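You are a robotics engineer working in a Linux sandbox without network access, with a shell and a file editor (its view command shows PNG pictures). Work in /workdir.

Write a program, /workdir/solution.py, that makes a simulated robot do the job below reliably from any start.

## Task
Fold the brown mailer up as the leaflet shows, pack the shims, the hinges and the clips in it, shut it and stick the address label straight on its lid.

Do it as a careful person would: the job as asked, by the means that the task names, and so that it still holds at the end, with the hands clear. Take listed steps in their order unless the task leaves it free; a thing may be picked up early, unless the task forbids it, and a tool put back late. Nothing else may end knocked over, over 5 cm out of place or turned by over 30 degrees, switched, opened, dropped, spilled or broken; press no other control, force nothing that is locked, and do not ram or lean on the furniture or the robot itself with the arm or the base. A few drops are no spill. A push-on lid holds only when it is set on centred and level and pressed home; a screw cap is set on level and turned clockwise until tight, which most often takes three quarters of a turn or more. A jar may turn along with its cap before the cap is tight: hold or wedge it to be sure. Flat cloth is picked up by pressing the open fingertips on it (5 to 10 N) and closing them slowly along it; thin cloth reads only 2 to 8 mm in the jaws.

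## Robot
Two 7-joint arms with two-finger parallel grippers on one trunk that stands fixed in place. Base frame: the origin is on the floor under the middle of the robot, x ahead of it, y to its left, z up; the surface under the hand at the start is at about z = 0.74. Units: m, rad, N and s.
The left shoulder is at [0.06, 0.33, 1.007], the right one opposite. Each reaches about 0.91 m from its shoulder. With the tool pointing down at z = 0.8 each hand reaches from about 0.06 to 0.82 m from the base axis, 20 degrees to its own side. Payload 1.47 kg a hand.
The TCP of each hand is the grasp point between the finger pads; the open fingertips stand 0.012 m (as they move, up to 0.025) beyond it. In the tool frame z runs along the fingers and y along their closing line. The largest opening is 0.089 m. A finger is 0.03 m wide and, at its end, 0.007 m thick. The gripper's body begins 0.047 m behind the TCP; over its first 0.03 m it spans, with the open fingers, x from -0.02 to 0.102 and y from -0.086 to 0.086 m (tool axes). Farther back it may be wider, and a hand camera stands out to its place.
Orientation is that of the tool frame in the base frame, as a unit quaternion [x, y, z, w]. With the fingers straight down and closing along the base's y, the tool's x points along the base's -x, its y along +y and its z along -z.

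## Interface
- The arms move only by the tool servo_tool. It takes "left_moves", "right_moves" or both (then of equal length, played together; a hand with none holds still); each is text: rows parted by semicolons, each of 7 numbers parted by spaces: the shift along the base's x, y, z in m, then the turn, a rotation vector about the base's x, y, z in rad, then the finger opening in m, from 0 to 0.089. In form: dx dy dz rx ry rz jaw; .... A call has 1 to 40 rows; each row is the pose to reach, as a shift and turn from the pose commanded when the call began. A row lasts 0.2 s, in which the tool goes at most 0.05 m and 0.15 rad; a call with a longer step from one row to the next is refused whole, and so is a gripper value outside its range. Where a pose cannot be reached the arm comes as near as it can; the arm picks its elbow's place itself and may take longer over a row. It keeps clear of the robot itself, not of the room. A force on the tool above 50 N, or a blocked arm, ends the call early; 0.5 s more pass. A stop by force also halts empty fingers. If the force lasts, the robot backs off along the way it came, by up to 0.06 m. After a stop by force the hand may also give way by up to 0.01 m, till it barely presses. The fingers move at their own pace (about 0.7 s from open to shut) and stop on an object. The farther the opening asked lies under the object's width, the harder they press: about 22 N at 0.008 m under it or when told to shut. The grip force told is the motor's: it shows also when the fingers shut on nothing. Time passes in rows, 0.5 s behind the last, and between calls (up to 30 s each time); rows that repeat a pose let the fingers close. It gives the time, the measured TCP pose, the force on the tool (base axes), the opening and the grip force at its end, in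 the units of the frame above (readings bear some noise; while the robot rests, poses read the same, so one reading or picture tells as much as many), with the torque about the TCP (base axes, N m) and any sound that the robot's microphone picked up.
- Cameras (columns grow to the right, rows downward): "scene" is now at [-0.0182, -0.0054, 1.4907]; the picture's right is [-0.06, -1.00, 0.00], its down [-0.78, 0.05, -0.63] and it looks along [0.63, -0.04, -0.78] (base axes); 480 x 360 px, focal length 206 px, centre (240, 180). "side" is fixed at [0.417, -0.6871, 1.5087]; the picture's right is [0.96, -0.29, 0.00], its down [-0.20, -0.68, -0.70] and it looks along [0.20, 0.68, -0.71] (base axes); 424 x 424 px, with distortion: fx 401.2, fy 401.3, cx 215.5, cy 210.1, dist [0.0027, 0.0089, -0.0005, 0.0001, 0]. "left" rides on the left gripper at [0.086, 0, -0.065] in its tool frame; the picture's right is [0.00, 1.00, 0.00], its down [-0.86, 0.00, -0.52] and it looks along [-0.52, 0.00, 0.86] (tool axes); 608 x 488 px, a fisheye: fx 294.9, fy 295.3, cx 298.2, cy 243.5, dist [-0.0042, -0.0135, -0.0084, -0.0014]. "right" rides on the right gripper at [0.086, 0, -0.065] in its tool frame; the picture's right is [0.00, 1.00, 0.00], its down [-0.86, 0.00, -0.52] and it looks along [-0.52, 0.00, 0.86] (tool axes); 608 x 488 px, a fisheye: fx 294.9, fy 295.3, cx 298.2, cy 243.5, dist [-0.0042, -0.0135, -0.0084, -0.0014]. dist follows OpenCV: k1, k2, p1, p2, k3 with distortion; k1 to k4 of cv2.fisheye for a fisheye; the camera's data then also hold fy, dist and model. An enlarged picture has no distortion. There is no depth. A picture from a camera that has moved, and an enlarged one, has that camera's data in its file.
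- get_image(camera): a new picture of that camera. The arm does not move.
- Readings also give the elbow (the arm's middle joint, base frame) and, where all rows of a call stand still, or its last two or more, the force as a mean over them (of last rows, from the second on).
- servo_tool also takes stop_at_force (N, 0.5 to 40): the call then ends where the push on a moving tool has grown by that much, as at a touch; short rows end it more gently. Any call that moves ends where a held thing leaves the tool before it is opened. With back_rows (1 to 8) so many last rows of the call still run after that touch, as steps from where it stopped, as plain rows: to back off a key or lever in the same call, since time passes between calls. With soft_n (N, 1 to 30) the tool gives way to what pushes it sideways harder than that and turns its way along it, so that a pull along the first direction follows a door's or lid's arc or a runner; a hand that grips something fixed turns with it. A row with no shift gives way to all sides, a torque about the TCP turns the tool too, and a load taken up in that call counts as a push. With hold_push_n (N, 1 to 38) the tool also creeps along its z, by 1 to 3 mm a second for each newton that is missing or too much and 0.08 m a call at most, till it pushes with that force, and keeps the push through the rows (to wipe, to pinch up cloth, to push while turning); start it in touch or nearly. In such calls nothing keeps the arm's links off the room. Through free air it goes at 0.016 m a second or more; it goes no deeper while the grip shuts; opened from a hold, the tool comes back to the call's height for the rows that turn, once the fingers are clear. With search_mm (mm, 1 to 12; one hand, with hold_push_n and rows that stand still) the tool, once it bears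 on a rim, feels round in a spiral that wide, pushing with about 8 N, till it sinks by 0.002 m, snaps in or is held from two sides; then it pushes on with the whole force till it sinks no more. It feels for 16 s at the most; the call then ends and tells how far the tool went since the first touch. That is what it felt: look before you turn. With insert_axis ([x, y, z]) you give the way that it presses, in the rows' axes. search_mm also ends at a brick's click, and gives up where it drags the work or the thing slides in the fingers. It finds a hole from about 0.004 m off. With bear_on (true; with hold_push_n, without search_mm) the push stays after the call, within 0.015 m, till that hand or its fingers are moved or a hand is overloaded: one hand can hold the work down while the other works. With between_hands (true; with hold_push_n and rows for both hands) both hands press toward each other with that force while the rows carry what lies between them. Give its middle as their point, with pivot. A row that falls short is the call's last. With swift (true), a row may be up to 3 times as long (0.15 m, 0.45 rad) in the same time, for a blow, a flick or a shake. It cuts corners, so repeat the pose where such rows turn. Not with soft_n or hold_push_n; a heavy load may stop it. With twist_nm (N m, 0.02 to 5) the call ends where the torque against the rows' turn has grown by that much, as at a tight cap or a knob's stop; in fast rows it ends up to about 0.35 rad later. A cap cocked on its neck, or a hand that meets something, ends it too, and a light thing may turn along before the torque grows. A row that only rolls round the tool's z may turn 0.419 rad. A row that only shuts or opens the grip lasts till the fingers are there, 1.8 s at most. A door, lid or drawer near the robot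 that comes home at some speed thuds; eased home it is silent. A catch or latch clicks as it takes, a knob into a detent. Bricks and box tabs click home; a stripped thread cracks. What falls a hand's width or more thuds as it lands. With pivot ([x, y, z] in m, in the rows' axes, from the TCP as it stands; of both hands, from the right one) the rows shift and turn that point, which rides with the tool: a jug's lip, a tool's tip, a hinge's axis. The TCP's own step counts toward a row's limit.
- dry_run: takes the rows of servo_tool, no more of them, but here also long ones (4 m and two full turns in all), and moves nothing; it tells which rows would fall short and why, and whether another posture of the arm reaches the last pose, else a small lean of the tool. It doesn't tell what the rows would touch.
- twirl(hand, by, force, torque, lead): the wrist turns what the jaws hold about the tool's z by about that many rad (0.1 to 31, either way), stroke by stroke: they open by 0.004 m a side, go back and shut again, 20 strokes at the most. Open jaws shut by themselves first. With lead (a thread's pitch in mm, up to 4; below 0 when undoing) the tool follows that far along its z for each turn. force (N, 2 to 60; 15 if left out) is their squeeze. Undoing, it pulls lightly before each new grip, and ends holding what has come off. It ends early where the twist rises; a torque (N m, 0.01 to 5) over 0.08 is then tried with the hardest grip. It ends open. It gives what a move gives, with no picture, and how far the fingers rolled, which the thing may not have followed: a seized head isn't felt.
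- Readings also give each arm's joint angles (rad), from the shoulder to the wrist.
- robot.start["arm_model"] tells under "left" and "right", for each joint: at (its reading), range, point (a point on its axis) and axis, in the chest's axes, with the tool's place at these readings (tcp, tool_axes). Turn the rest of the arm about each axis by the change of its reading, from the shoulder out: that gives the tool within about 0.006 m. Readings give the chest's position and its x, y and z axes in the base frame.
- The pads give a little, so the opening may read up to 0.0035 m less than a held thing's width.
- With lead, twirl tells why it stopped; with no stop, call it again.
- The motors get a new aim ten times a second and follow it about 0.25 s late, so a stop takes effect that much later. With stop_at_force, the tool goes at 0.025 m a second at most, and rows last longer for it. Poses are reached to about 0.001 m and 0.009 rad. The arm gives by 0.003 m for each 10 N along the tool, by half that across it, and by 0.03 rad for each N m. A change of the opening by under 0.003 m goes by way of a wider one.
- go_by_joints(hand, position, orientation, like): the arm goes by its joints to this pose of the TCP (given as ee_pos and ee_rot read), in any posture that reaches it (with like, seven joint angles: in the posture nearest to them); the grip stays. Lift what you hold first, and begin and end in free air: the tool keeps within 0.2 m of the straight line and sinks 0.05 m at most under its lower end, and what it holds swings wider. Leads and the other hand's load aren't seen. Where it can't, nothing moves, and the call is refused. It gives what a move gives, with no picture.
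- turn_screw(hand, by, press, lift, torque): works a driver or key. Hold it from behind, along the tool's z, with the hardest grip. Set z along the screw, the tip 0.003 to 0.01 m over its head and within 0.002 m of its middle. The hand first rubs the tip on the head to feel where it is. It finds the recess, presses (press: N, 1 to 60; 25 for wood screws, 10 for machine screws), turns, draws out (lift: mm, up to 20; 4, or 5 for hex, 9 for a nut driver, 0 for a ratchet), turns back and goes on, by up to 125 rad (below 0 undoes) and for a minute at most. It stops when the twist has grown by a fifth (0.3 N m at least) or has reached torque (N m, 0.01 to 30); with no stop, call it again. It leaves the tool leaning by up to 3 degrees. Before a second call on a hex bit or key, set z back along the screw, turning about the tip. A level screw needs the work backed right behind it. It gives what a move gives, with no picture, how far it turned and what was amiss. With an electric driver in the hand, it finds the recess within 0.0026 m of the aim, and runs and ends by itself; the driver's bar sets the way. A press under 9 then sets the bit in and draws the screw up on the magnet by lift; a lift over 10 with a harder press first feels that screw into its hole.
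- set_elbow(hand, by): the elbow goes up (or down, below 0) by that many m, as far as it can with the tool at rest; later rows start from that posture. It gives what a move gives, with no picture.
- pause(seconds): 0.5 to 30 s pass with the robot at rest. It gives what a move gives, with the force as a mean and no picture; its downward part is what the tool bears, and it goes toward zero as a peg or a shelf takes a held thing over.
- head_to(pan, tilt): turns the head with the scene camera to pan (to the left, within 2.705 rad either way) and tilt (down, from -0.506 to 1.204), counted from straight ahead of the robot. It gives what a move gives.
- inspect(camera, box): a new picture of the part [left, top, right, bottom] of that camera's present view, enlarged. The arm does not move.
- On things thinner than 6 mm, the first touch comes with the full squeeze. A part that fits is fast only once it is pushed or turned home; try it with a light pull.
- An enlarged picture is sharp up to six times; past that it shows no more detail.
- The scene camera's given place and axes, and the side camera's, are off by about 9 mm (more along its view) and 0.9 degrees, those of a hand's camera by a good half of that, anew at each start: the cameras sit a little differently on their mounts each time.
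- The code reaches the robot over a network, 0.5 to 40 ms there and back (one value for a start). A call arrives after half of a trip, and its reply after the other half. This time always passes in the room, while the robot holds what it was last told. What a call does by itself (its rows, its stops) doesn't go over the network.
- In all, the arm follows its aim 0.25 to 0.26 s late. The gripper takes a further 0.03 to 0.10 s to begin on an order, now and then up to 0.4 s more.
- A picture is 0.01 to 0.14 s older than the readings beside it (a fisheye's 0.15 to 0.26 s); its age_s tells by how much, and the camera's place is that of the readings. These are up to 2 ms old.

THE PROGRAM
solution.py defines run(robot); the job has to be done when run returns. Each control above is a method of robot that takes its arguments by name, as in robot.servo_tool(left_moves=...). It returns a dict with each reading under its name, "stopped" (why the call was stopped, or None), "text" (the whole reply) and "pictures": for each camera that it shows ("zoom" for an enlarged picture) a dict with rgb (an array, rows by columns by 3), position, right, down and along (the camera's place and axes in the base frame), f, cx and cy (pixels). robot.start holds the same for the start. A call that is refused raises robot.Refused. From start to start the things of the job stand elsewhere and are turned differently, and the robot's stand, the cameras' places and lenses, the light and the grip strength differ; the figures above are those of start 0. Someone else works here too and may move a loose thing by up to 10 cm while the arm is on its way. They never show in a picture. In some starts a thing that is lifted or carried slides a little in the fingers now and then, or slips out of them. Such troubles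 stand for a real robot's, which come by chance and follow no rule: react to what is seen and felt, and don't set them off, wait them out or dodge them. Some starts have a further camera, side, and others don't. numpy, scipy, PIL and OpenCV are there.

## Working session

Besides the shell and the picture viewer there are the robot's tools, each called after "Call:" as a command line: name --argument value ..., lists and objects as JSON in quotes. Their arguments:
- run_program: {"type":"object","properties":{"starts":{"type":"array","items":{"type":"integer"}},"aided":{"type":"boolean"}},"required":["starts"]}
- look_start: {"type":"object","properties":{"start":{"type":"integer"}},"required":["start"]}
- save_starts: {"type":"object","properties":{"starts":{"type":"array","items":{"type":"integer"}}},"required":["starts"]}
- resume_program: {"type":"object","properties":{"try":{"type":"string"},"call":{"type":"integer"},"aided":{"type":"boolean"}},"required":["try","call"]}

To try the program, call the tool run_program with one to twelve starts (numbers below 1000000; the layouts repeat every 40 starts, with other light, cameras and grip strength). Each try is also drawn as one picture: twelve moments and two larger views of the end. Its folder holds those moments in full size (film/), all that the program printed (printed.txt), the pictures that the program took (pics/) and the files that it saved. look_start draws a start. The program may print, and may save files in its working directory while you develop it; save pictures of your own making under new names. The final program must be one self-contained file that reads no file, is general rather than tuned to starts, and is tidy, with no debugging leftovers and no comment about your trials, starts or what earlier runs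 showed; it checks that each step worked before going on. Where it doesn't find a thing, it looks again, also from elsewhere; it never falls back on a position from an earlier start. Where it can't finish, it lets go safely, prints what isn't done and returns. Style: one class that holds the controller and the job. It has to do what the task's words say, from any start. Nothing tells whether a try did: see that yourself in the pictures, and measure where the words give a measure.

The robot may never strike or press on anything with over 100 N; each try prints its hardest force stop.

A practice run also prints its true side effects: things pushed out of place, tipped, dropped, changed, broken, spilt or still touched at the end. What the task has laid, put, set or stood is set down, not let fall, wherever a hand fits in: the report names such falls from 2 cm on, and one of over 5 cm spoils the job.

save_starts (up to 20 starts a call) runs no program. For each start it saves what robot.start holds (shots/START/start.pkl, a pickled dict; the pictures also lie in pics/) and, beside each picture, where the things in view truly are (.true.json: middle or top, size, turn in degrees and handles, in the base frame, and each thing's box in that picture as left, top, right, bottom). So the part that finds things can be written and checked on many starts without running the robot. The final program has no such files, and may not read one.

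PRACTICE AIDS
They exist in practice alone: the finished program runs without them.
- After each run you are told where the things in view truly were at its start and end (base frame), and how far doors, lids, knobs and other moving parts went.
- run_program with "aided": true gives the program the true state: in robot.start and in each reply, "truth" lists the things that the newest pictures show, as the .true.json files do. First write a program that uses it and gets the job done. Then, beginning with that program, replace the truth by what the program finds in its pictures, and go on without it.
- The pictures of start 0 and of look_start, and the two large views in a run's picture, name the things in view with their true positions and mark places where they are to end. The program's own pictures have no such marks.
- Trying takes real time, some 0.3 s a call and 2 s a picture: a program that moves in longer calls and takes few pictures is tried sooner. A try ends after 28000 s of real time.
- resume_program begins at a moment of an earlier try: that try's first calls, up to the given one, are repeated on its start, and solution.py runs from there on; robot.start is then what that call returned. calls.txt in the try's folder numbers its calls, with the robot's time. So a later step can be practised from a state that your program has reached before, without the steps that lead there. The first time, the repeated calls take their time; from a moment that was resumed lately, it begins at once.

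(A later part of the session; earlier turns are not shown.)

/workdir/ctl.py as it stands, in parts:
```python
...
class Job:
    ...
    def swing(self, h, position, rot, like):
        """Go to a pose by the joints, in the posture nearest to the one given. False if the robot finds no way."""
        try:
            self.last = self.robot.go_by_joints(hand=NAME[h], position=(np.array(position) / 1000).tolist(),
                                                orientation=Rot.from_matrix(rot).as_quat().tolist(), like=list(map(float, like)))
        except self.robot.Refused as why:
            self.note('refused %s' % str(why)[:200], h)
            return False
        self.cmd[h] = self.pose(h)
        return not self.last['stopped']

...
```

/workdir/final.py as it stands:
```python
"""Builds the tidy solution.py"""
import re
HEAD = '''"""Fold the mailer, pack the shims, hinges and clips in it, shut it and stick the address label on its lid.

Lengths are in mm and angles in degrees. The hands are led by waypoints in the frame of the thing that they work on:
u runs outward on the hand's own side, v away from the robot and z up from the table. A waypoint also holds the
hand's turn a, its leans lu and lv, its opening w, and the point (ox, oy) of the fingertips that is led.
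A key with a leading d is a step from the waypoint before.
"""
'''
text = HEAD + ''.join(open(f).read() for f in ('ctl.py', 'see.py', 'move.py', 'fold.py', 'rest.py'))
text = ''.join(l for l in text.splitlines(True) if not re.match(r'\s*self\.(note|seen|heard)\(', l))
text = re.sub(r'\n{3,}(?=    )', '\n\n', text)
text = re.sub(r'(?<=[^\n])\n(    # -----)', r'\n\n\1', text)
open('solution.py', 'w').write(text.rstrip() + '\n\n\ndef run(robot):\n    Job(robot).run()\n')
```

```bash
cd /workdir && for d in runs/08[0-9]_start* runs/09[068]_start* runs/100*; do grep -B1 -A2 "held thing" $d/log.txt | awk -v d=$d '/^picked/{p=$0; getline a; if (a ~ /held thing/) {getline b; print d, substr(p,1,22), "|", substr(a,1,40), "|", substr(b,1,60)}}'; done; echo; grep -A1 "held thing" runs/100_start65/log.txt runs/098_start58/log.txt | cut -c1-150 | head -24
```

```text
runs/080_start12 picked shims w53.9 t49 |    ! ['heard: thud'] stopped in row 20 ( | over box w40.1 t496 l -0.1 1.3 107.8 -90 -0 1 F[0,1,0] J[-0.
runs/080_start16 picked hinges w49.8 t5 |    ! [] stopped in row 9 (left hand): th | over box w35.7 t570 l 247.2 75.4 44.9 -57 -0 0 F[0,1,0] J[0.
runs/080_start16 picked clips w52.1 t61 |    ! [] stopped in row 8 (left hand): th | over box w38.3 t618 l 229.6 -30.4 56.5 -90 -0 0 F[1,1,3] J[0
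runs/082_start42 picked hinges w50.2 t4 |    ! [] stopped in row 4 (left hand): th | in box w35.5 t414 l 332.6 17.2 45.4 -90 -0 0 F[-1,0,1] J[-1.
runs/083_start43 picked clips w52.0 t46 |    ! [] stopped in row 5 (left hand): th | in box w37.4 t468 l 316.7 108.4 47.4 -58 0 0 F[0,1,-1] J[-0.
runs/083_start52 picked shims w54.2 t44 |    ! [] stopped in row 2 (left hand): th | set t46 l -1.7 -7.1 47.1 -89 0 0 F[-1,0,0] J[0.2,0.7,-0.3] b
runs/087_start42 picked shims w54.0 t41 |    ! [] stopped in row 10 (left hand): t | in box w39.8 t415 l 279.2 -48.1 44.6 -61 0 0 F[-1,1,-1] J[-0
runs/087_start44 picked shims w53.9 t45 |    ! [] stopped in row 5 (left hand): th | set t48 l 0.7 -0.1 47.6 -90 -12 9 F[-1,0,1] J[0.6,0.7,-1.3] 
runs/087_start55 picked clips w52.0 t44 |    ! [] stopped in row 4 (left hand): th | set t45 l 1.9 -70.4 45.9 -57 0 0 F[1,1,0] J[0.3,0.8,-0.3] b(
runs/090_start48 picked shims w53.9 t63 |    ! [] stopped in row 7 (left hand): th | set t65 l -0.2 -85.2 46.4 -151 -0 -0 F[0,0,0] J[0.2,0.6,-1.2
runs/090_start54 picked hinges w50.1 t8 |    ! [] stopped in row 1 (left hand): th |    see hinges 1.00 [721, 188, 132] err -1.3 0.3 0.2
runs/098_start58 picked shims w54.0 t41 |    ! [] stopped in row 10 (left hand): t | in box w40.1 t421 l 268.9 -31.2 46.4 -69 0 -0 F[0,0,0] J[-0.
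runs/098_start58 picked shims w54.3 t44 |    ! [] stopped in row 4 (left hand): th | in box w40.1 t445 l 251.0 -32.7 46.3 -81 0 0 F[0,0,0] J[0.0,
runs/098_start58 picked hinges w50.0 t4 |    ! [] stopped in row 1 (left hand): th |    see hinges 1.00 [743, 312, 179] err 0.1 -0.6 0.1
runs/098_start58 picked hinges w49.8 t4 |    ! [] stopped in row 1 (left hand): th |    see hinges 1.00 [743, 312, 179] err 0.1 -0.6 0.1
runs/098_start76 picked clips w52.1 t44 |    ! [] stopped in row 3 (left hand): th | set t46 l -1.3 -8.9 46.4 -35 0 0 F[0,0,-1] J[0.4,0.9,-0.0] b
runs/098_start76 picked hinges w49.9 t5 |    ! [] stopped in row 7 (left hand): th | in box w35.7 t511 l 272.4 52.7 44.5 -77 0 0 F[-1,1,0] J[0.5,
runs/100_start57 picked hinges w50.1 t4 |    ! [] stopped in row 4 (left hand): th | in box w35.7 t479 l 382.2 224.1 48.0 -25 0 0 F[0,1,1] J[-0.7
runs/100_start62 picked hinges w50.0 t4 |    ! [] stopped in row 4 (left hand): th | set t47 l -1.0 0.2 47.9 -90 0 -0 F[0,-1,1] J[0.3,0.9,-1.0] b
runs/100_start62 picked clips w51.7 t54 |    ! [] stopped in row 15 (left hand): t | in box w38.2 t546 l 15.7 -19.7 102.0 -90 0 0 F[1,1,-2] J[-0.
runs/100_start77 picked shims w53.9 t54 |    ! [] stopped in row 13 (left hand): t | in box w40.1 t552 l 241.0 -26.3 46.2 -83 -0 0 F[-1,-1,-1] J[

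runs/100_start65/log.txt:   ! [] stopped in row 4 (right hand): the held thing left the tool; the comma 
runs/100_start65/log.txt-   see strips 1.00 [494, -6, -91] err 0.9 -0.5 -0.6
--
runs/100_start65/log.txt:   ! [] stopped in row 4 (left hand): the held thing left the tool; the comman 
runs/100_start65/log.txt-## fold_sides call 187
--
runs/098_start58/log.txt:   ! [] stopped in row 4 (right hand): the held thing left the tool; the comma 
runs/098_start58/log.txt-   see strips 1.00 [490, 26, -87] err 0.5 -0.0 0.0
--
runs/098_start58/log.txt:   ! [] stopped in row 4 (left hand): the held thing left the tool; the comman 
runs/098_start58/log.txt-## fold_sides call 184
--
runs/098_start58/log.txt:   ! [] stopped in row 10 (left hand): the held thing left the tool; the comma 
runs/098_start58/log.txt-in box w40.1 t421 l 268.9 -31.2 46.4 -69 0 -0 F[0,0,0] J[-0.0,0.6,-1.0] b(-1,-2 y0 t0) Lliwi=88 Rliwi=87
--
runs/098_start58/log.txt:   ! [] stopped in row 4 (left hand): the held thing left the tool; the comman 
runs/098_start58/log.txt-in box w40.1 t445 l 251.0 -32.7 46.3 -81 0 0 F[0,0,0] J[0.0,0.6,-1.2] b(-1,-2 y0 t0) Lliwi=88 B=85 li=-37 tuF=59
--
runs/098_start58/log.txt:   ! [] stopped in row 1 (left hand): the held thing left the tool; the comman 
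runs/098_start58/log.txt-   see hinges 1.00 [743, 312, 179] err 0.1 -0.6 0.1
```

```bash
cd /workdir && sed -i 's/        except self.robot.Refused as why:/        except self.robot.Refused:/; /self.note(.refused %s. % str(why)/d' ctl.py && python3 final.py && python3 -m pyflakes solution.py 2>&1 | head; python3 -c "import solution"; wc solution.py; grep -nE "note|truth|seen\(|heard|open\(|pickle" solution.py | cut -c1-160; cp solution.py tidy_v1.py
```

```text
python3.13: No module named pyflakes
 1271  8300 66950 solution.py
261:            self.clicks += sum(line.count('click') for line in lines if line.startswith('heard'))
489:        """Look for a thing round its last place, and note where it is if it is seen."""
```

Call:
run_program --starts '[100,101,103,104,106,110,112,113,114,115,118,119]'

```text
start 100: the program ran to its end; ended at 722 s after 514 calls; force stops 0; side effects: none; picture: runs/103_start100/film.png
truly, at the start (base frame, m): brown mailer middle [0.506, -0.119, 0.741], turned -85.0 degrees; shims middle [0.475, 0.315, 0.748], turned 165.0 degrees; brown mailer inside top [0.51, -0.119, 0.743], turned -85.0 degrees; hinges middle [0.391, 0.177, 0.748], turned 113.0 degrees; clips middle [0.668, 0.223, 0.748], turned -160.0 degrees; address label middle [0.451, -0.438, 0.815], turned -119.0 degrees; brown mailer right front ear middle [0.427, -0.246, 0.741], turned to -0.0 degrees (shut 90.0, open 0.0); brown mailer front wall middle [0.415, -0.127, 0.741], turned to 0.0 degrees (shut 90.0, open 0.0); brown mailer right outer wall middle [0.518, -0.253, 0.741], turned to -0.0 degrees (shut 90.0, open 0.0); brown mailer right wall top middle [0.521, -0.293, 0.741], turned to 0.0 degrees (shut 90.0, open 0.0); brown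 mailer right inner wall middle [0.524, -0.331, 0.741], turned to 0.0 degrees (shut 90.0, open 0.0); brown mailer right back ear middle [0.606, -0.231, 0.741], turned to 0.0 degrees (shut 90.0, open 0.0); brown mailer left front ear middle [0.407, -0.008, 0.741], turned to -0.0 degrees (shut 90.0, open 0.0); brown mailer left inner wall middle [0.489, 0.092, 0.741], turned to 0.0 degrees (shut 90.0, open 0.0); brown mailer back wall middle [0.598, -0.112, 0.741], turned to -0.0 degrees (shut 90.0, open 0.0); brown mailer left wall top middle [0.492, 0.054, 0.741], turned to 0.0 degrees (shut 90.0, open 0.0)
truly, at the end (base frame, m): brown mailer middle [0.573, -0.004, 0.741], turned -96.0 degrees; shims middle [0.577, -0.006, 0.751], turned 83.0 degrees; brown mailer inside top [0.577, -0.005, 0.743], turned -96.0 degrees; hinges middle [0.576, -0.005, 0.767], turned 84.0 degrees; clips middle [0.575, -0.008, 0.783], turned 84.0 degrees; address label middle [0.574, -0.027, 0.813], turned -96.0 degrees; brown mailer left wall top middle [0.584, 0.09, 0.814], turned to 89.3 degrees (shut 90.0, open 0.0); brown mailer left outer wall middle [0.584, 0.094, 0.778], turned to 89.6 degrees (shut 90.0, open 0.0); brown mailer left lid wing middle [0.586, 0.082, 0.785], turned to 89.2 degrees (shut 90.0, open 0.0); brown mailer left inner wall middle [0.584, 0.086, 0.778], turned to 90.1 degrees (shut 90.0, open 0.0); brown mailer left front ear middle [0.553, 0.094, 0.776], turned to 89.5 degrees (shut 90.0, open 0.0); brown mailer left back ear middle [0.614, 0.087, 0.776], turned to 89.5 degrees (shut 90.0, open 0.0); brown mailer lid middle [0.574, -0.004, 0.811], turned to 92.0 degrees (shut 90.0, open 0.0); brown mailer tuck flap middle [0.521, 0.001, 0.776], turned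 to 87.5 degrees (shut 90.0, open 0.0); brown mailer front wall middle [0.518, 0.002, 0.777], turned to 89.2 degrees (shut 90.0, open 0.0); brown mailer back wall middle [0.628, -0.011, 0.778], turned to 90.4 degrees (shut 90.0, open 0.0)
truly, parts that move: brown mailer right front ear turns from 90 (shut) to 0 (open) degrees: -0 at the start, -31.3 to 171.1 on the way, 89.5 at the end; brown mailer front wall turns from 90 (shut) to 0 (open) degrees: 0 at the start, 0 to 150.7 on the way, 89.2 at the end; brown mailer right outer wall turns from 90 (shut) to 0 (open) degrees: -0 at the start, -0.1 to 90.3 on the way, 89.6 at the end; brown mailer right wall top turns from 90 (shut) to 0 (open) degrees: 0 at the start, -0.4 to 97.7 on the way, 89.6 at the end; brown mailer right inner wall turns from 90 (shut) to 0 (open) degrees: 0 at the start, -0.4 to 110.6 on the way, 89.8 at the end; brown mailer right back ear turns from 90 (shut) to 0 (open) degrees: 0 at the start, -24 to 164.5 on the way, 89.5 at the end; brown mailer left front ear turns from 90 (shut) to 0 (open) degrees: -0 at the start, -13.5 to 170.7 on the way, 89.5 at the end; brown mailer left inner wall turns from 90 (shut) to 0 (open) degrees: 0 at the start, 0 to 109.5 on the way, 90.1 at the end
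The mailer is folded, packed, shut and labelled.

start 101: the program ran to its end; ended at 636 s after 415 calls; force stops 1, the hardest at 50 N; side effects: none; picture: runs/103_start101/film.png
truly, at the start (base frame, m): brown mailer middle [0.524, -0.014, 0.741], turned -117.0 degrees; shims middle [0.477, 0.334, 0.748], turned 115.0 degrees; brown mailer inside top [0.528, -0.016, 0.743], turned -117.0 degrees; hinges middle [0.61, 0.358, 0.748], turned -1.0 degrees; clips middle [0.393, 0.216, 0.748], turned -3.0 degrees; address label middle [0.549, -0.431, 0.815], turned -59.0 degrees; brown mailer right outer wall middle [0.464, -0.134, 0.741], turned to -0.0 degrees (shut 90.0, open 0.0); brown mailer right front ear middle [0.39, -0.08, 0.741], turned to -0.0 degrees (shut 90.0, open 0.0); brown mailer right wall top middle [0.446, -0.169, 0.741], turned to 0.0 degrees (shut 90.0, open 0.0); brown mailer front wall middle [0.443, 0.027, 0.741], turned to 0.0 degrees (shut 90.0, open 0.0); brown mailer right back ear middle [0.551, -0.161, 0.741], turned to 0.0 degrees (shut 90.0, open 0.0); brown mailer right inner wall middle [0.429, -0.204, 0.741], turned to 0.0 degrees (shut 90.0, open 0.0); brown mailer back wall middle [0.606, -0.055, 0.741], turned to -0.0 degrees (shut 90.0, open 0.0); brown mailer right lid wing middle [0.635, -0.197, 0.741], turned to 0.0 degrees (shut 90.0, open 0.0); brown mailer left front ear middle [0.497, 0.133, 0.741], turned to -0.0 degrees (shut 90.0, open 0.0); brown mailer left outer wall middle [0.585, 0.106, 0.741], turned to -0.0 degrees (shut 90.0, open 0.0)
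truly, at the end (base frame, m): brown mailer middle [0.572, -0.005, 0.741], turned -96.0 degrees; shims middle [0.577, -0.007, 0.751], turned 83.0 degrees; brown mailer inside top [0.576, -0.005, 0.743], turned -96.0 degrees; hinges middle [0.576, -0.006, 0.767], turned -96.0 degrees; clips middle [0.576, -0.005, 0.783], turned -96.0 degrees; address label middle [0.574, -0.025, 0.813], turned -98.0 degrees; brown mailer left wall top middle [0.583, 0.09, 0.814], turned to 90.2 degrees (shut 90.0, open 0.0); brown mailer left outer wall middle [0.583, 0.093, 0.778], turned to 89.6 degrees (shut 90.0, open 0.0); brown mailer left lid wing middle [0.585, 0.082, 0.785], turned to 89.2 degrees (shut 90.0, open 0.0); brown mailer left inner wall middle [0.582, 0.086, 0.778], turned to 89.2 degrees (shut 90.0, open 0.0); brown mailer left front ear middle [0.551, 0.093, 0.777], turned to 89.5 degrees (shut 90.0, open 0.0); brown mailer left back ear middle [0.613, 0.087, 0.776], turned to 89.5 degrees (shut 90.0, open 0.0); brown mailer lid middle [0.574, -0.005, 0.811], turned to 92.7 degrees (shut 90.0, open 0.0); brown mailer back wall middle [0.627, -0.011, 0.778], turned to 89.7 degrees (shut 90.0, open 0.0); brown mailer tuck flap middle [0.52, 0.001, 0.776], turned to 86.8 degrees (shut 90.0, open 0.0); brown mailer front wall middle [0.516, 0.002, 0.777], turned to 89.0 degrees (shut 90.0, open 0.0)
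truly, parts that move: brown mailer right outer wall turns from 90 (shut) to 0 (open) degrees: -0 at the start, -0 to 90.3 on the way, 89.6 at the end; brown mailer right front ear turns from 90 (shut) to 0 (open) degrees: -0 at the start, -27.9 to 168.7 on the way, 89.5 at the end; brown mailer right wall top turns from 90 (shut) to 0 (open) degrees: 0 at the start, -0.5 to 97.6 on the way, 87.7 at the end; brown mailer front wall turns from 90 (shut) to 0 (open) degrees: 0 at the start, 0 to 149.9 on the way, 89 at the end; brown mailer right back ear turns from 90 (shut) to 0 (open) degrees: 0 at the start, -26.1 to 162 on the way, 89.5 at the end; brown mailer right inner wall turns from 90 (shut) to 0 (open) degrees: 0 at the start, -0.4 to 110.7 on the way, 91.7 at the end; brown mailer back wall turns from 90 (shut) to 0 (open) degrees: -0 at the start, -0 to 149.3 on the way, 89.7 at the end; brown mailer right lid wing turns from 90 (shut) to 0 (open) degrees: 0 at the start, 0 to 172 on the way, 89.2 at the end
The mailer is folded, packed, shut and labelled.

start 103: the program ran to its end; ended at 679 s after 466 calls; force stops 0; side effects: none; picture: runs/103_start103/film.png
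truly, at the start (base frame, m): brown mailer middle [0.429, 0.035, 0.741], turned -90.0 degrees; shims middle [0.511, 0.351, 0.748], turned 167.0 degrees; brown mailer inside top [0.433, 0.035, 0.743], turned -90.0 degrees; hinges middle [0.698, 0.302, 0.748], turned -134.0 degrees; clips middle [0.517, 0.516, 0.748], turned 129.0 degrees; address label middle [0.498, -0.362, 0.815], turned -84.0 degrees; brown mailer right outer wall middle [0.428, -0.099, 0.741], turned to -0.0 degrees (shut 90.0, open 0.0); brown mailer right back ear middle [0.518, -0.085, 0.741], turned to 0.0 degrees (shut 90.0, open 0.0); brown mailer right wall top middle [0.428, -0.139, 0.741], turned to 0.0 degrees (shut 90.0, open 0.0); brown mailer back wall middle [0.521, 0.035, 0.741], turned to -0.0 degrees (shut 90.0, open 0.0); brown mailer right front ear middle [0.338, -0.084, 0.741], turned to -0.0 degrees (shut 90.0, open 0.0); brown mailer right inner wall middle [0.427, -0.177, 0.741], turned to 0.0 degrees (shut 90.0, open 0.0); brown mailer front wall middle [0.338, 0.036, 0.741], turned to -0.0 degrees (shut 90.0, open 0.0); brown mailer right lid wing middle [0.609, -0.08, 0.741], turned to 0.0 degrees (shut 90.0, open 0.0); brown mailer lid middle [0.611, 0.034, 0.741], turned to -0.0 degrees (shut 90.0, open 0.0); brown mailer left inner wall middle [0.431, 0.248, 0.741], turned to 0.0 degrees (shut 90.0, open 0.0)
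truly, at the end (base frame, m): brown mailer middle [0.571, 0.055, 0.741], turned -79.0 degrees; shims middle [0.577, 0.056, 0.751], turned 102.0 degrees; brown mailer inside top [0.575, 0.056, 0.743], turned -79.0 degrees; hinges middle [0.575, 0.061, 0.767], turned -78.0 degrees; clips middle [0.577, 0.054, 0.783], turned 102.0 degrees; address label middle [0.58, 0.034, 0.813], turned -79.0 degrees; brown mailer left wall top middle [0.552, 0.148, 0.813], turned to 91.2 degrees (shut 90.0, open 0.0); brown mailer left outer wall middle [0.552, 0.151, 0.778], turned to 89.6 degrees (shut 90.0, open 0.0); brown mailer left lid wing middle [0.557, 0.141, 0.785], turned to 89.2 degrees (shut 90.0, open 0.0); brown mailer left inner wall middle [0.553, 0.144, 0.778], turned to 88.2 degrees (shut 90.0, open 0.0); brown mailer left back ear middle [0.582, 0.154, 0.776], turned to 89.5 degrees (shut 90.0, open 0.0); brown mailer left front ear middle [0.522, 0.142, 0.776], turned to 89.5 degrees (shut 90.0, open 0.0); brown mailer lid middle [0.572, 0.055, 0.811], turned to 92.0 degrees (shut 90.0, open 0.0); brown mailer back wall middle [0.625, 0.066, 0.778], turned to 90.5 degrees (shut 90.0, open 0.0); brown mailer tuck flap middle [0.52, 0.044, 0.776], turned to 87.6 degrees (shut 90.0, open 0.0); brown mailer front wall middle [0.516, 0.044, 0.777], turned to 89.2 degrees (shut 90.0, open 0.0)
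truly, parts that move: brown mailer right outer wall turns from 90 (shut) to 0 (open) degrees: -0 at the start, -0.1 to 90.3 on the way, 89.6 at the end; brown mailer right back ear turns from 90 (shut) to 0 (open) degrees: 0 at the start, -17.4 to 158.3 on the way, 89.5 at the end; brown mailer right wall top turns from 90 (shut) to 0 (open) degrees: 0 at the start, -0.4 to 96.1 on the way, 87.9 at the end; brown mailer back wall turns from 90 (shut) to 0 (open) degrees: -0 at the start, -0 to 146.3 on the way, 90.5 at the end; brown mailer right front ear turns from 90 (shut) to 0 (open) degrees: -0 at the start, -31.3 to 166.9 on the way, 89.5 at the end; brown mailer right inner wall turns from 90 (shut) to 0 (open) degrees: 0 at the start, -0.5 to 109.2 on the way, 91.5 at the end; brown mailer front wall turns from 90 (shut) to 0 (open) degrees: -0 at the start, -0 to 150.6 on the way, 89.2 at the end; brown mailer right lid wing turns from 90 (shut) to 0 (open) degrees: 0 at the start, 0 to 172 on the way, 89.2 at the end
The mailer is folded, packed, shut and labelled.

start 104: the program ran to its end; ended at 634 s after 422 calls; force stops 0; side effects: none; picture: runs/103_start104/film.png
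truly, at the start (base frame, m): brown mailer middle [0.579, -0.105, 0.741], turned -57.0 degrees; shims middle [0.505, 0.238, 0.748], turned 135.0 degrees; brown mailer inside top [0.583, -0.103, 0.743], turned -57.0 degrees; hinges middle [0.598, 0.386, 0.748], turned -114.0 degrees; clips middle [0.722, 0.357, 0.748], turned -172.0 degrees; address label middle [0.523, -0.455, 0.815], turned -87.0 degrees; brown mailer front wall middle [0.503, -0.155, 0.741], turned to 0.0 degrees (shut 90.0, open 0.0); brown mailer left front ear middle [0.438, -0.054, 0.741], turned to -0.0 degrees (shut 90.0, open 0.0); brown mailer right front ear middle [0.57, -0.254, 0.741], turned to -0.0 degrees (shut 90.0, open 0.0); brown mailer left outer wall middle [0.505, 0.008, 0.741], turned to -0.0 degrees (shut 90.0, open 0.0); brown mailer left inner wall middle [0.462, 0.073, 0.741], turned to -0.0 degrees (shut 90.0, open 0.0); brown mailer right outer wall middle [0.653, -0.217, 0.741], turned to -0.0 degrees (shut 90.0, open 0.0); brown mailer left wall top middle [0.484, 0.04, 0.741], turned to -0.0 degrees (shut 90.0, open 0.0); brown mailer right wall top middle [0.675, -0.25, 0.741], turned to 0.0 degrees (shut 90.0, open 0.0); brown mailer back wall middle [0.656, -0.054, 0.741], turned to -0.0 degrees (shut 90.0, open 0.0); label feeder middle [0.571, -0.453, 0.777], turned -87.0 degrees
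truly, at the end (base frame, m): brown mailer middle [0.571, 0.042, 0.741], turned -79.0 degrees; shims middle [0.576, 0.041, 0.751], turned 101.0 degrees; brown mailer inside top [0.575, 0.043, 0.743], turned -79.0 degrees; hinges middle [0.576, 0.042, 0.767], turned -79.0 degrees; clips middle [0.575, 0.042, 0.783], turned 101.0 degrees; address label middle [0.578, 0.021, 0.813], turned -80.0 degrees; brown mailer left wall top middle [0.554, 0.136, 0.813], turned to 91.7 degrees (shut 90.0, open 0.0); brown mailer left outer wall middle [0.553, 0.139, 0.778], turned to 89.6 degrees (shut 90.0, open 0.0); brown mailer left lid wing middle [0.559, 0.129, 0.785], turned to 89.2 degrees (shut 90.0, open 0.0); brown mailer left inner wall middle [0.555, 0.132, 0.778], turned to 87.7 degrees (shut 90.0, open 0.0); brown mailer left back ear middle [0.584, 0.141, 0.776], turned to 89.5 degrees (shut 90.0, open 0.0); brown mailer left front ear middle [0.523, 0.13, 0.777], turned to 89.5 degrees (shut 90.0, open 0.0); brown mailer lid middle [0.573, 0.042, 0.811], turned to 92.7 degrees (shut 90.0, open 0.0); brown mailer back wall middle [0.626, 0.052, 0.778], turned to 89.8 degrees (shut 90.0, open 0.0); brown mailer tuck flap middle [0.52, 0.032, 0.776], turned to 86.8 degrees (shut 90.0, open 0.0); brown mailer front wall middle [0.516, 0.032, 0.777], turned to 88.0 degrees (shut 90.0, open 0.0)
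truly, parts that move: brown mailer front wall turns from 90 (shut) to 0 (open) degrees: 0 at the start, -0.1 to 146.4 on the way, 88 at the end; brown mailer left front ear turns from 90 (shut) to 0 (open) degrees: -0 at the start, -6.3 to 169.1 on the way, 89.5 at the end; brown mailer right front ear turns from 90 (shut) to 0 (open) degrees: -0 at the start, -16.1 to 170.3 on the way, 89.5 at the end; brown mailer left outer wall turns from 90 (shut) to 0 (open) degrees: -0 at the start, -0 to 90.3 on the way, 89.6 at the end; brown mailer left inner wall turns from 90 (shut) to 0 (open) degrees: -0 at the start, -0.2 to 108.5 on the way, 87.7 at the end; brown mailer right outer wall turns from 90 (shut) to 0 (open) degrees: -0 at the start, -0 to 90.3 on the way, 89.6 at the end; brown mailer left wall top turns from 90 (shut) to 0 (open) degrees: -0 at the start, -0.4 to 97.6 on the way, 91.7 at the end; brown mailer right wall top turns from 90 (shut) to 0 (open) degrees: 0 at the start, -0.5 to 94.9 on the way, 87.5 at the end
The mailer is folded, packed, shut and labelled.

start 106: the program ran to its end; ended at 662 s after 453 calls; force stops 0; side effects: none; picture: runs/103_start106/film.png
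truly, at the start (base frame, m): brown mailer middle [0.551, -0.129, 0.741], turned -121.0 degrees; shims middle [0.598, 0.326, 0.748], turned -4.0 degrees; brown mailer inside top [0.555, -0.131, 0.743], turned -121.0 degrees; hinges middle [0.746, 0.217, 0.748], turned 49.0 degrees; clips middle [0.636, 0.211, 0.748], turned -103.0 degrees; address label middle [0.494, -0.514, 0.815], turned -53.0 degrees; brown mailer right back ear middle [0.568, -0.278, 0.741], turned to 0.0 degrees (shut 90.0, open 0.0); brown mailer right wall top middle [0.463, -0.278, 0.741], turned to 0.0 degrees (shut 90.0, open 0.0); brown mailer right outer wall middle [0.483, -0.244, 0.741], turned to -0.0 degrees (shut 90.0, open 0.0); brown mailer right inner wall middle [0.443, -0.312, 0.741], turned to 0.0 degrees (shut 90.0, open 0.0); label feeder middle [0.532, -0.485, 0.777], turned -53.0 degrees; brown mailer right lid wing middle [0.649, -0.319, 0.741], turned to 0.0 degrees (shut 90.0, open 0.0); brown mailer right front ear middle [0.413, -0.186, 0.741], turned to -0.0 degrees (shut 90.0, open 0.0); brown mailer back wall middle [0.63, -0.175, 0.741], turned to -0.0 degrees (shut 90.0, open 0.0); brown mailer lid middle [0.708, -0.221, 0.741], turned to -0.0 degrees (shut 90.0, open 0.0); brown mailer front wall middle [0.473, -0.082, 0.741], turned to 0.0 degrees (shut 90.0, open 0.0)
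truly, at the end (base frame, m): brown mailer middle [0.572, -0.003, 0.741], turned -96.0 degrees; shims middle [0.576, -0.003, 0.751], turned -98.0 degrees; brown mailer inside top [0.576, -0.003, 0.743], turned -96.0 degrees; hinges middle [0.577, -0.003, 0.767], turned 84.0 degrees; clips middle [0.576, -0.002, 0.783], turned -96.0 degrees; address label middle [0.574, -0.026, 0.813], turned -98.0 degrees; brown mailer left wall top middle [0.582, 0.092, 0.814], turned to 90.2 degrees (shut 90.0, open 0.0); brown mailer left outer wall middle [0.582, 0.095, 0.778], turned to 89.6 degrees (shut 90.0, open 0.0); brown mailer left lid wing middle [0.585, 0.084, 0.785], turned to 89.2 degrees (shut 90.0, open 0.0); brown mailer left inner wall middle [0.582, 0.088, 0.778], turned to 89.3 degrees (shut 90.0, open 0.0); brown mailer left back ear middle [0.613, 0.089, 0.776], turned to 89.5 degrees (shut 90.0, open 0.0); brown mailer left front ear middle [0.551, 0.095, 0.776], turned to 89.5 degrees (shut 90.0, open 0.0); brown mailer lid middle [0.574, -0.003, 0.811], turned to 92.7 degrees (shut 90.0, open 0.0); brown mailer back wall middle [0.628, -0.008, 0.778], turned to 89.7 degrees (shut 90.0, open 0.0); brown mailer tuck flap middle [0.52, 0.003, 0.776], turned to 86.8 degrees (shut 90.0, open 0.0); brown mailer front wall middle [0.517, 0.003, 0.777], turned to 89.2 degrees (shut 90.0, open 0.0)
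truly, parts that move: brown mailer right back ear turns from 90 (shut) to 0 (open) degrees: 0 at the start, -21.8 to 162.9 on the way, 89.5 at the end; brown mailer right wall top turns from 90 (shut) to 0 (open) degrees: 0 at the start, -0.5 to 98.4 on the way, 88.7 at the end; brown mailer right outer wall turns from 90 (shut) to 0 (open) degrees: -0 at the start, -0 to 90.3 on the way, 89.6 at the end; brown mailer right inner wall turns from 90 (shut) to 0 (open) degrees: 0 at the start, -0.4 to 109.8 on the way, 90.7 at the end; brown mailer right lid wing turns from 90 (shut) to 0 (open) degrees: 0 at the start, 0 to 172 on the way, 89.2 at the end; brown mailer right front ear turns from 90 (shut) to 0 (open) degrees: -0 at the start, -28.5 to 172 on the way, 89.5 at the end; brown mailer back wall turns from 90 (shut) to 0 (open) degrees: -0 at the start, -0 to 147.6 on the way, 89.7 at the end; brown mailer lid turns from 90 (shut) to 0 (open) degrees: -0 at the start, -77.1 to 92.7 on the way, 92.7 at the end
The mailer is folded, packed, shut and labelled.

start 110: the program ran to its end; ended at 597 s after 394 calls; force stops 0; side effects: none; picture: runs/103_start110/film.png
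truly, at the start (base frame, m): brown mailer middle [0.504, 0.07, 0.741], turned -114.0 degrees; shims middle [0.442, 0.437, 0.748], turned 84.0 degrees; brown mailer inside top [0.508, 0.069, 0.743], turned -114.0 degrees; hinges middle [0.698, 0.267, 0.748], turned -72.0 degrees; clips middle [0.603, 0.381, 0.748], turned -88.0 degrees; address label middle [0.591, -0.349, 0.815], turned -67.0 degrees; brown mailer right wall top middle [0.432, -0.088, 0.741], turned to 0.0 degrees (shut 90.0, open 0.0); brown mailer right outer wall middle [0.449, -0.052, 0.741], turned to -0.0 degrees (shut 90.0, open 0.0); brown mailer right inner wall middle [0.417, -0.123, 0.741], turned to 0.0 degrees (shut 90.0, open 0.0); brown mailer right back ear middle [0.537, -0.076, 0.741], turned to 0.0 degrees (shut 90.0, open 0.0); brown mailer right front ear middle [0.373, -0.002, 0.741], turned to -0.0 degrees (shut 90.0, open 0.0); brown mailer right lid wing middle [0.622, -0.108, 0.741], turned to 0.0 degrees (shut 90.0, open 0.0); brown mailer back wall middle [0.588, 0.033, 0.741], turned to -0.0 degrees (shut 90.0, open 0.0); brown mailer front wall middle [0.421, 0.108, 0.741], turned to 0.0 degrees (shut 90.0, open 0.0); brown mailer left front ear middle [0.471, 0.217, 0.741], turned to -0.0 degrees (shut 90.0, open 0.0); brown mailer lid middle [0.669, -0.004, 0.741], turned to -0.0 degrees (shut 90.0, open 0.0)
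truly, at the end (base frame, m): brown mailer middle [0.57, 0.054, 0.741], turned -79.0 degrees; shims middle [0.574, 0.057, 0.751], turned 100.0 degrees; hinges middle [0.574, 0.053, 0.767], turned -79.0 degrees; clips middle [0.573, 0.053, 0.783], turned -79.0 degrees; address label middle [0.576, 0.034, 0.813], turned -80.0 degrees; brown mailer left wall top middle [0.551, 0.147, 0.814], turned to 88.0 degrees (shut 90.0, open 0.0); brown mailer left outer wall middle [0.55, 0.15, 0.778], turned to 89.6 degrees (shut 90.0, open 0.0); brown mailer left lid wing middle [0.555, 0.139, 0.785], turned to 91.4 degrees (shut 90.0, open 0.0); brown mailer left inner wall middle [0.552, 0.143, 0.778], turned to 91.4 degrees (shut 90.0, open 0.0); brown mailer left back ear middle [0.581, 0.153, 0.776], turned to 89.5 degrees (shut 90.0, open 0.0); brown mailer left front ear middle [0.521, 0.141, 0.776], turned to 89.5 degrees (shut 90.0, open 0.0); brown mailer lid middle [0.571, 0.054, 0.811], turned to 91.7 degrees (shut 90.0, open 0.0); brown mailer back wall middle [0.624, 0.065, 0.778], turned to 90.7 degrees (shut 90.0, open 0.0); brown mailer tuck flap middle [0.518, 0.043, 0.776], turned to 87.9 degrees (shut 90.0, open 0.0); brown mailer front wall middle [0.515, 0.043, 0.777], turned to 89.2 degrees (shut 90.0, open 0.0); brown mailer right wall top middle [0.589, -0.04, 0.814], turned to 87.5 degrees (shut 90.0, open 0.0)
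truly, parts that move: brown mailer right wall top turns from 90 (shut) to 0 (open) degrees: 0 at the start, -0.5 to 97.7 on the way, 87.5 at the end; brown mailer right outer wall turns from 90 (shut) to 0 (open) degrees: -0 at the start, -0 to 90.3 on the way, 89.6 at the end; brown mailer right inner wall turns from 90 (shut) to 0 (open) degrees: 0 at the start, -0.5 to 110 on the way, 92 at the end; brown mailer right back ear turns from 90 (shut) to 0 (open) degrees: 0 at the start, -17.7 to 161.6 on the way, 89.5 at the end; brown mailer right front ear turns from 90 (shut) to 0 (open) degrees: -0 at the start, -28.1 to 171.3 on the way, 89.5 at the end; brown mailer right lid wing turns from 90 (shut) to 0 (open) degrees: 0 at the start, 0 to 172 on the way, 89.2 at the end; brown mailer back wall turns from 90 (shut) to 0 (open) degrees: -0 at the start, -0 to 146.4 on the way, 90.7 at the end; brown mailer front wall turns from 90 (shut) to 0 (open) degrees: 0 at the start, -0.1 to 150.2 on the way, 89.2 at the end
The mailer is folded, packed, shut and labelled.

start 112: the program ran to its end; ended at 634 s after 425 calls; force stops 0; side effects: none; picture: runs/103_start112/film.png
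truly, at the start (base frame, m): brown mailer middle [0.468, -0.067, 0.741], turned -120.0 degrees; shims middle [0.497, 0.413, 0.748], turned 146.0 degrees; brown mailer inside top [0.472, -0.069, 0.743], turned -120.0 degrees; hinges middle [0.69, 0.194, 0.748], turned 112.0 degrees; clips middle [0.618, 0.301, 0.748], turned -173.0 degrees; address label middle [0.543, -0.395, 0.815], turned -73.0 degrees; brown mailer lid middle [0.626, -0.157, 0.741], turned to -0.0 degrees (shut 90.0, open 0.0); brown mailer right lid wing middle [0.569, -0.255, 0.741], turned to 0.0 degrees (shut 90.0, open 0.0); brown mailer back wall middle [0.548, -0.112, 0.741], turned to -0.0 degrees (shut 90.0, open 0.0); brown mailer right back ear middle [0.487, -0.216, 0.741], turned to 0.0 degrees (shut 90.0, open 0.0); brown mailer tuck flap middle [0.701, -0.199, 0.741], turned to -0.0 degrees (shut 90.0, open 0.0); label feeder middle [0.589, -0.381, 0.777], turned -73.0 degrees; brown mailer left lid wing middle [0.682, -0.058, 0.741], turned to 0.0 degrees (shut 90.0, open 0.0); brown mailer left back ear middle [0.606, -0.008, 0.741], turned to 0.0 degrees (shut 90.0, open 0.0); brown mailer right outer wall middle [0.402, -0.184, 0.741], turned to -0.0 degrees (shut 90.0, open 0.0); brown mailer left front ear middle [0.449, 0.082, 0.741], turned to -0.0 degrees (shut 90.0, open 0.0)
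truly, at the end (base frame, m): brown mailer middle [0.572, 0.005, 0.741], turned -96.0 degrees; shims middle [0.576, 0.005, 0.751], turned 84.0 degrees; brown mailer inside top [0.576, 0.004, 0.743], turned -96.0 degrees; hinges middle [0.578, 0.007, 0.767], turned 84.0 degrees; clips middle [0.576, 0.003, 0.783], turned 84.0 degrees; address label middle [0.571, -0.017, 0.813], turned -96.0 degrees; brown mailer left wall top middle [0.582, 0.099, 0.814], turned to 89.8 degrees (shut 90.0, open 0.0); brown mailer left outer wall middle [0.583, 0.103, 0.778], turned to 89.6 degrees (shut 90.0, open 0.0); brown mailer left lid wing middle [0.583, 0.091, 0.785], turned to 89.2 degrees (shut 90.0, open 0.0); brown mailer left inner wall middle [0.582, 0.095, 0.778], turned to 89.7 degrees (shut 90.0, open 0.0); brown mailer left back ear middle [0.612, 0.096, 0.776], turned to 89.5 degrees (shut 90.0, open 0.0); brown mailer left front ear middle [0.551, 0.103, 0.776], turned to 89.5 degrees (shut 90.0, open 0.0); brown mailer lid middle [0.572, 0.005, 0.811], turned to 91.6 degrees (shut 90.0, open 0.0); brown mailer back wall middle [0.627, -0.001, 0.778], turned to 90.9 degrees (shut 90.0, open 0.0); brown mailer front wall middle [0.516, 0.011, 0.777], turned to 89.2 degrees (shut 90.0, open 0.0); brown mailer tuck flap middle [0.519, 0.01, 0.776], turned to 88.1 degrees (shut 90.0, open 0.0)
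truly, parts that move: brown mailer lid turns from 90 (shut) to 0 (open) degrees: -0 at the start, -75.1 to 91.6 on the way, 91.6 at the end; brown mailer right lid wing turns from 90 (shut) to 0 (open) degrees: 0 at the start, 0 to 172 on the way, 89.2 at the end; brown mailer back wall turns from 90 (shut) to 0 (open) degrees: -0 at the start, -0 to 147.4 on the way, 90.9 at the end; brown mailer right back ear turns from 90 (shut) to 0 (open) degrees: 0 at the start, -21.1 to 164.6 on the way, 89.5 at the end; brown mailer tuck flap turns from 90 (shut) to 0 (open) degrees: -0 at the start, -0 to 122.8 on the way, 88.1 at the end; brown mailer left lid wing turns from 90 (shut) to 0 (open) degrees: 0 at the start, -1.1 to 171.8 on the way, 89.2 at the end; brown mailer left back ear turns from 90 (shut) to 0 (open) degrees: 0 at the start, -21.1 to 161.7 on the way, 89.5 at the end; brown mailer right outer wall turns from 90 (shut) to 0 (open) degrees: -0 at the start, -0.1 to 90.3 on the way, 89.6 at the end
The mailer is folded, packed, shut and labelled.

start 113: the program ran to its end; ended at 637 s after 424 calls; force stops 0; side effects: none; picture: runs/103_start113/film.png
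truly, at the start (base frame, m): brown mailer middle [0.598, -0.147, 0.741], turned -31.0 degrees; shims middle [0.686, 0.364, 0.748], turned -122.0 degrees; brown mailer inside top [0.6, -0.144, 0.743], turned -31.0 degrees; hinges middle [0.539, 0.182, 0.748], turned 92.0 degrees; clips middle [0.637, 0.195, 0.748], turned -22.0 degrees; address label middle [0.534, -0.422, 0.815], turned -95.0 degrees; brown mailer left front ear middle [0.449, -0.162, 0.741], turned to -0.0 degrees (shut 90.0, open 0.0); brown mailer left outer wall middle [0.483, -0.077, 0.741], turned to -0.0 degrees (shut 90.0, open 0.0); brown mailer left wall top middle [0.449, -0.057, 0.741], turned to -0.0 degrees (shut 90.0, open 0.0); brown mailer front wall middle [0.55, -0.225, 0.741], turned to 0.0 degrees (shut 90.0, open 0.0); brown mailer left inner wall middle [0.416, -0.037, 0.741], turned to -0.0 degrees (shut 90.0, open 0.0); brown mailer left lid wing middle [0.595, 0.066, 0.741], turned to 0.0 degrees (shut 90.0, open 0.0); brown mailer left back ear middle [0.543, -0.008, 0.741], turned to 0.0 degrees (shut 90.0, open 0.0); brown mailer back wall middle [0.646, -0.069, 0.741], turned to -0.0 degrees (shut 90.0, open 0.0); brown mailer right front ear middle [0.653, -0.287, 0.741], turned to -0.0 degrees (shut 90.0, open 0.0); label feeder middle [0.581, -0.427, 0.777], turned -95.0 degrees
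truly, at the end (base frame, m): brown mailer middle [0.573, 0.013, 0.741], turned -94.0 degrees; shims middle [0.576, 0.014, 0.751], turned -94.0 degrees; brown mailer inside top [0.577, 0.013, 0.743], turned -94.0 degrees; hinges middle [0.576, 0.012, 0.767], turned 86.0 degrees; clips middle [0.576, 0.012, 0.783], turned -94.0 degrees; address label middle [0.573, -0.009, 0.813], turned -95.0 degrees; brown mailer left wall top middle [0.58, 0.108, 0.814], turned to 89.9 degrees (shut 90.0, open 0.0); brown mailer left outer wall middle [0.58, 0.112, 0.778], turned to 89.6 degrees (shut 90.0, open 0.0); brown mailer left lid wing middle [0.582, 0.1, 0.785], turned to 89.2 degrees (shut 90.0, open 0.0); brown mailer left inner wall middle [0.58, 0.105, 0.778], turned to 89.5 degrees (shut 90.0, open 0.0); brown mailer left front ear middle [0.549, 0.111, 0.776], turned to 89.5 degrees (shut 90.0, open 0.0); brown mailer left back ear middle [0.61, 0.106, 0.776], turned to 89.5 degrees (shut 90.0, open 0.0); brown mailer lid middle [0.574, 0.013, 0.811], turned to 92.0 degrees (shut 90.0, open 0.0); brown mailer back wall middle [0.628, 0.009, 0.778], turned to 90.5 degrees (shut 90.0, open 0.0); brown mailer tuck flap middle [0.52, 0.018, 0.776], turned to 87.6 degrees (shut 90.0, open 0.0); brown mailer front wall middle [0.517, 0.018, 0.777], turned to 89.2 degrees (shut 90.0, open 0.0)
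truly, parts that move: brown mailer left front ear turns from 90 (shut) to 0 (open) degrees: -0 at the start, -16 to 166.9 on the way, 89.5 at the end; brown mailer left outer wall turns from 90 (shut) to 0 (open) degrees: -0 at the start, -0 to 90.3 on the way, 89.6 at the end; brown mailer left wall top turns from 90 (shut) to 0 (open) degrees: -0 at the start, -0.4 to 97.8 on the way, 89.9 at the end; brown mailer front wall turns from 90 (shut) to 0 (open) degrees: 0 at the start, -0.5 to 151.8 on the way, 89.2 at the end; brown mailer left inner wall turns from 90 (shut) to 0 (open) degrees: -0 at the start, -0.1 to 109.6 on the way, 89.5 at the end; brown mailer left lid wing turns from 90 (shut) to 0 (open) degrees: 0 at the start, -1.5 to 172 on the way, 89.2 at the end; brown mailer left back ear turns from 90 (shut) to 0 (open) degrees: 0 at the start, -21.4 to 164.8 on the way, 89.5 at the end; brown mailer back wall turns from 90 (shut) to 0 (open) degrees: -0 at the start, -0.2 to 147.5 on the way, 90.5 at the end
The mailer is folded, packed, shut and labelled.

start 114: the program ran to its end; ended at 616 s after 415 calls; force stops 0; side effects: none; picture: runs/103_start114/film.png
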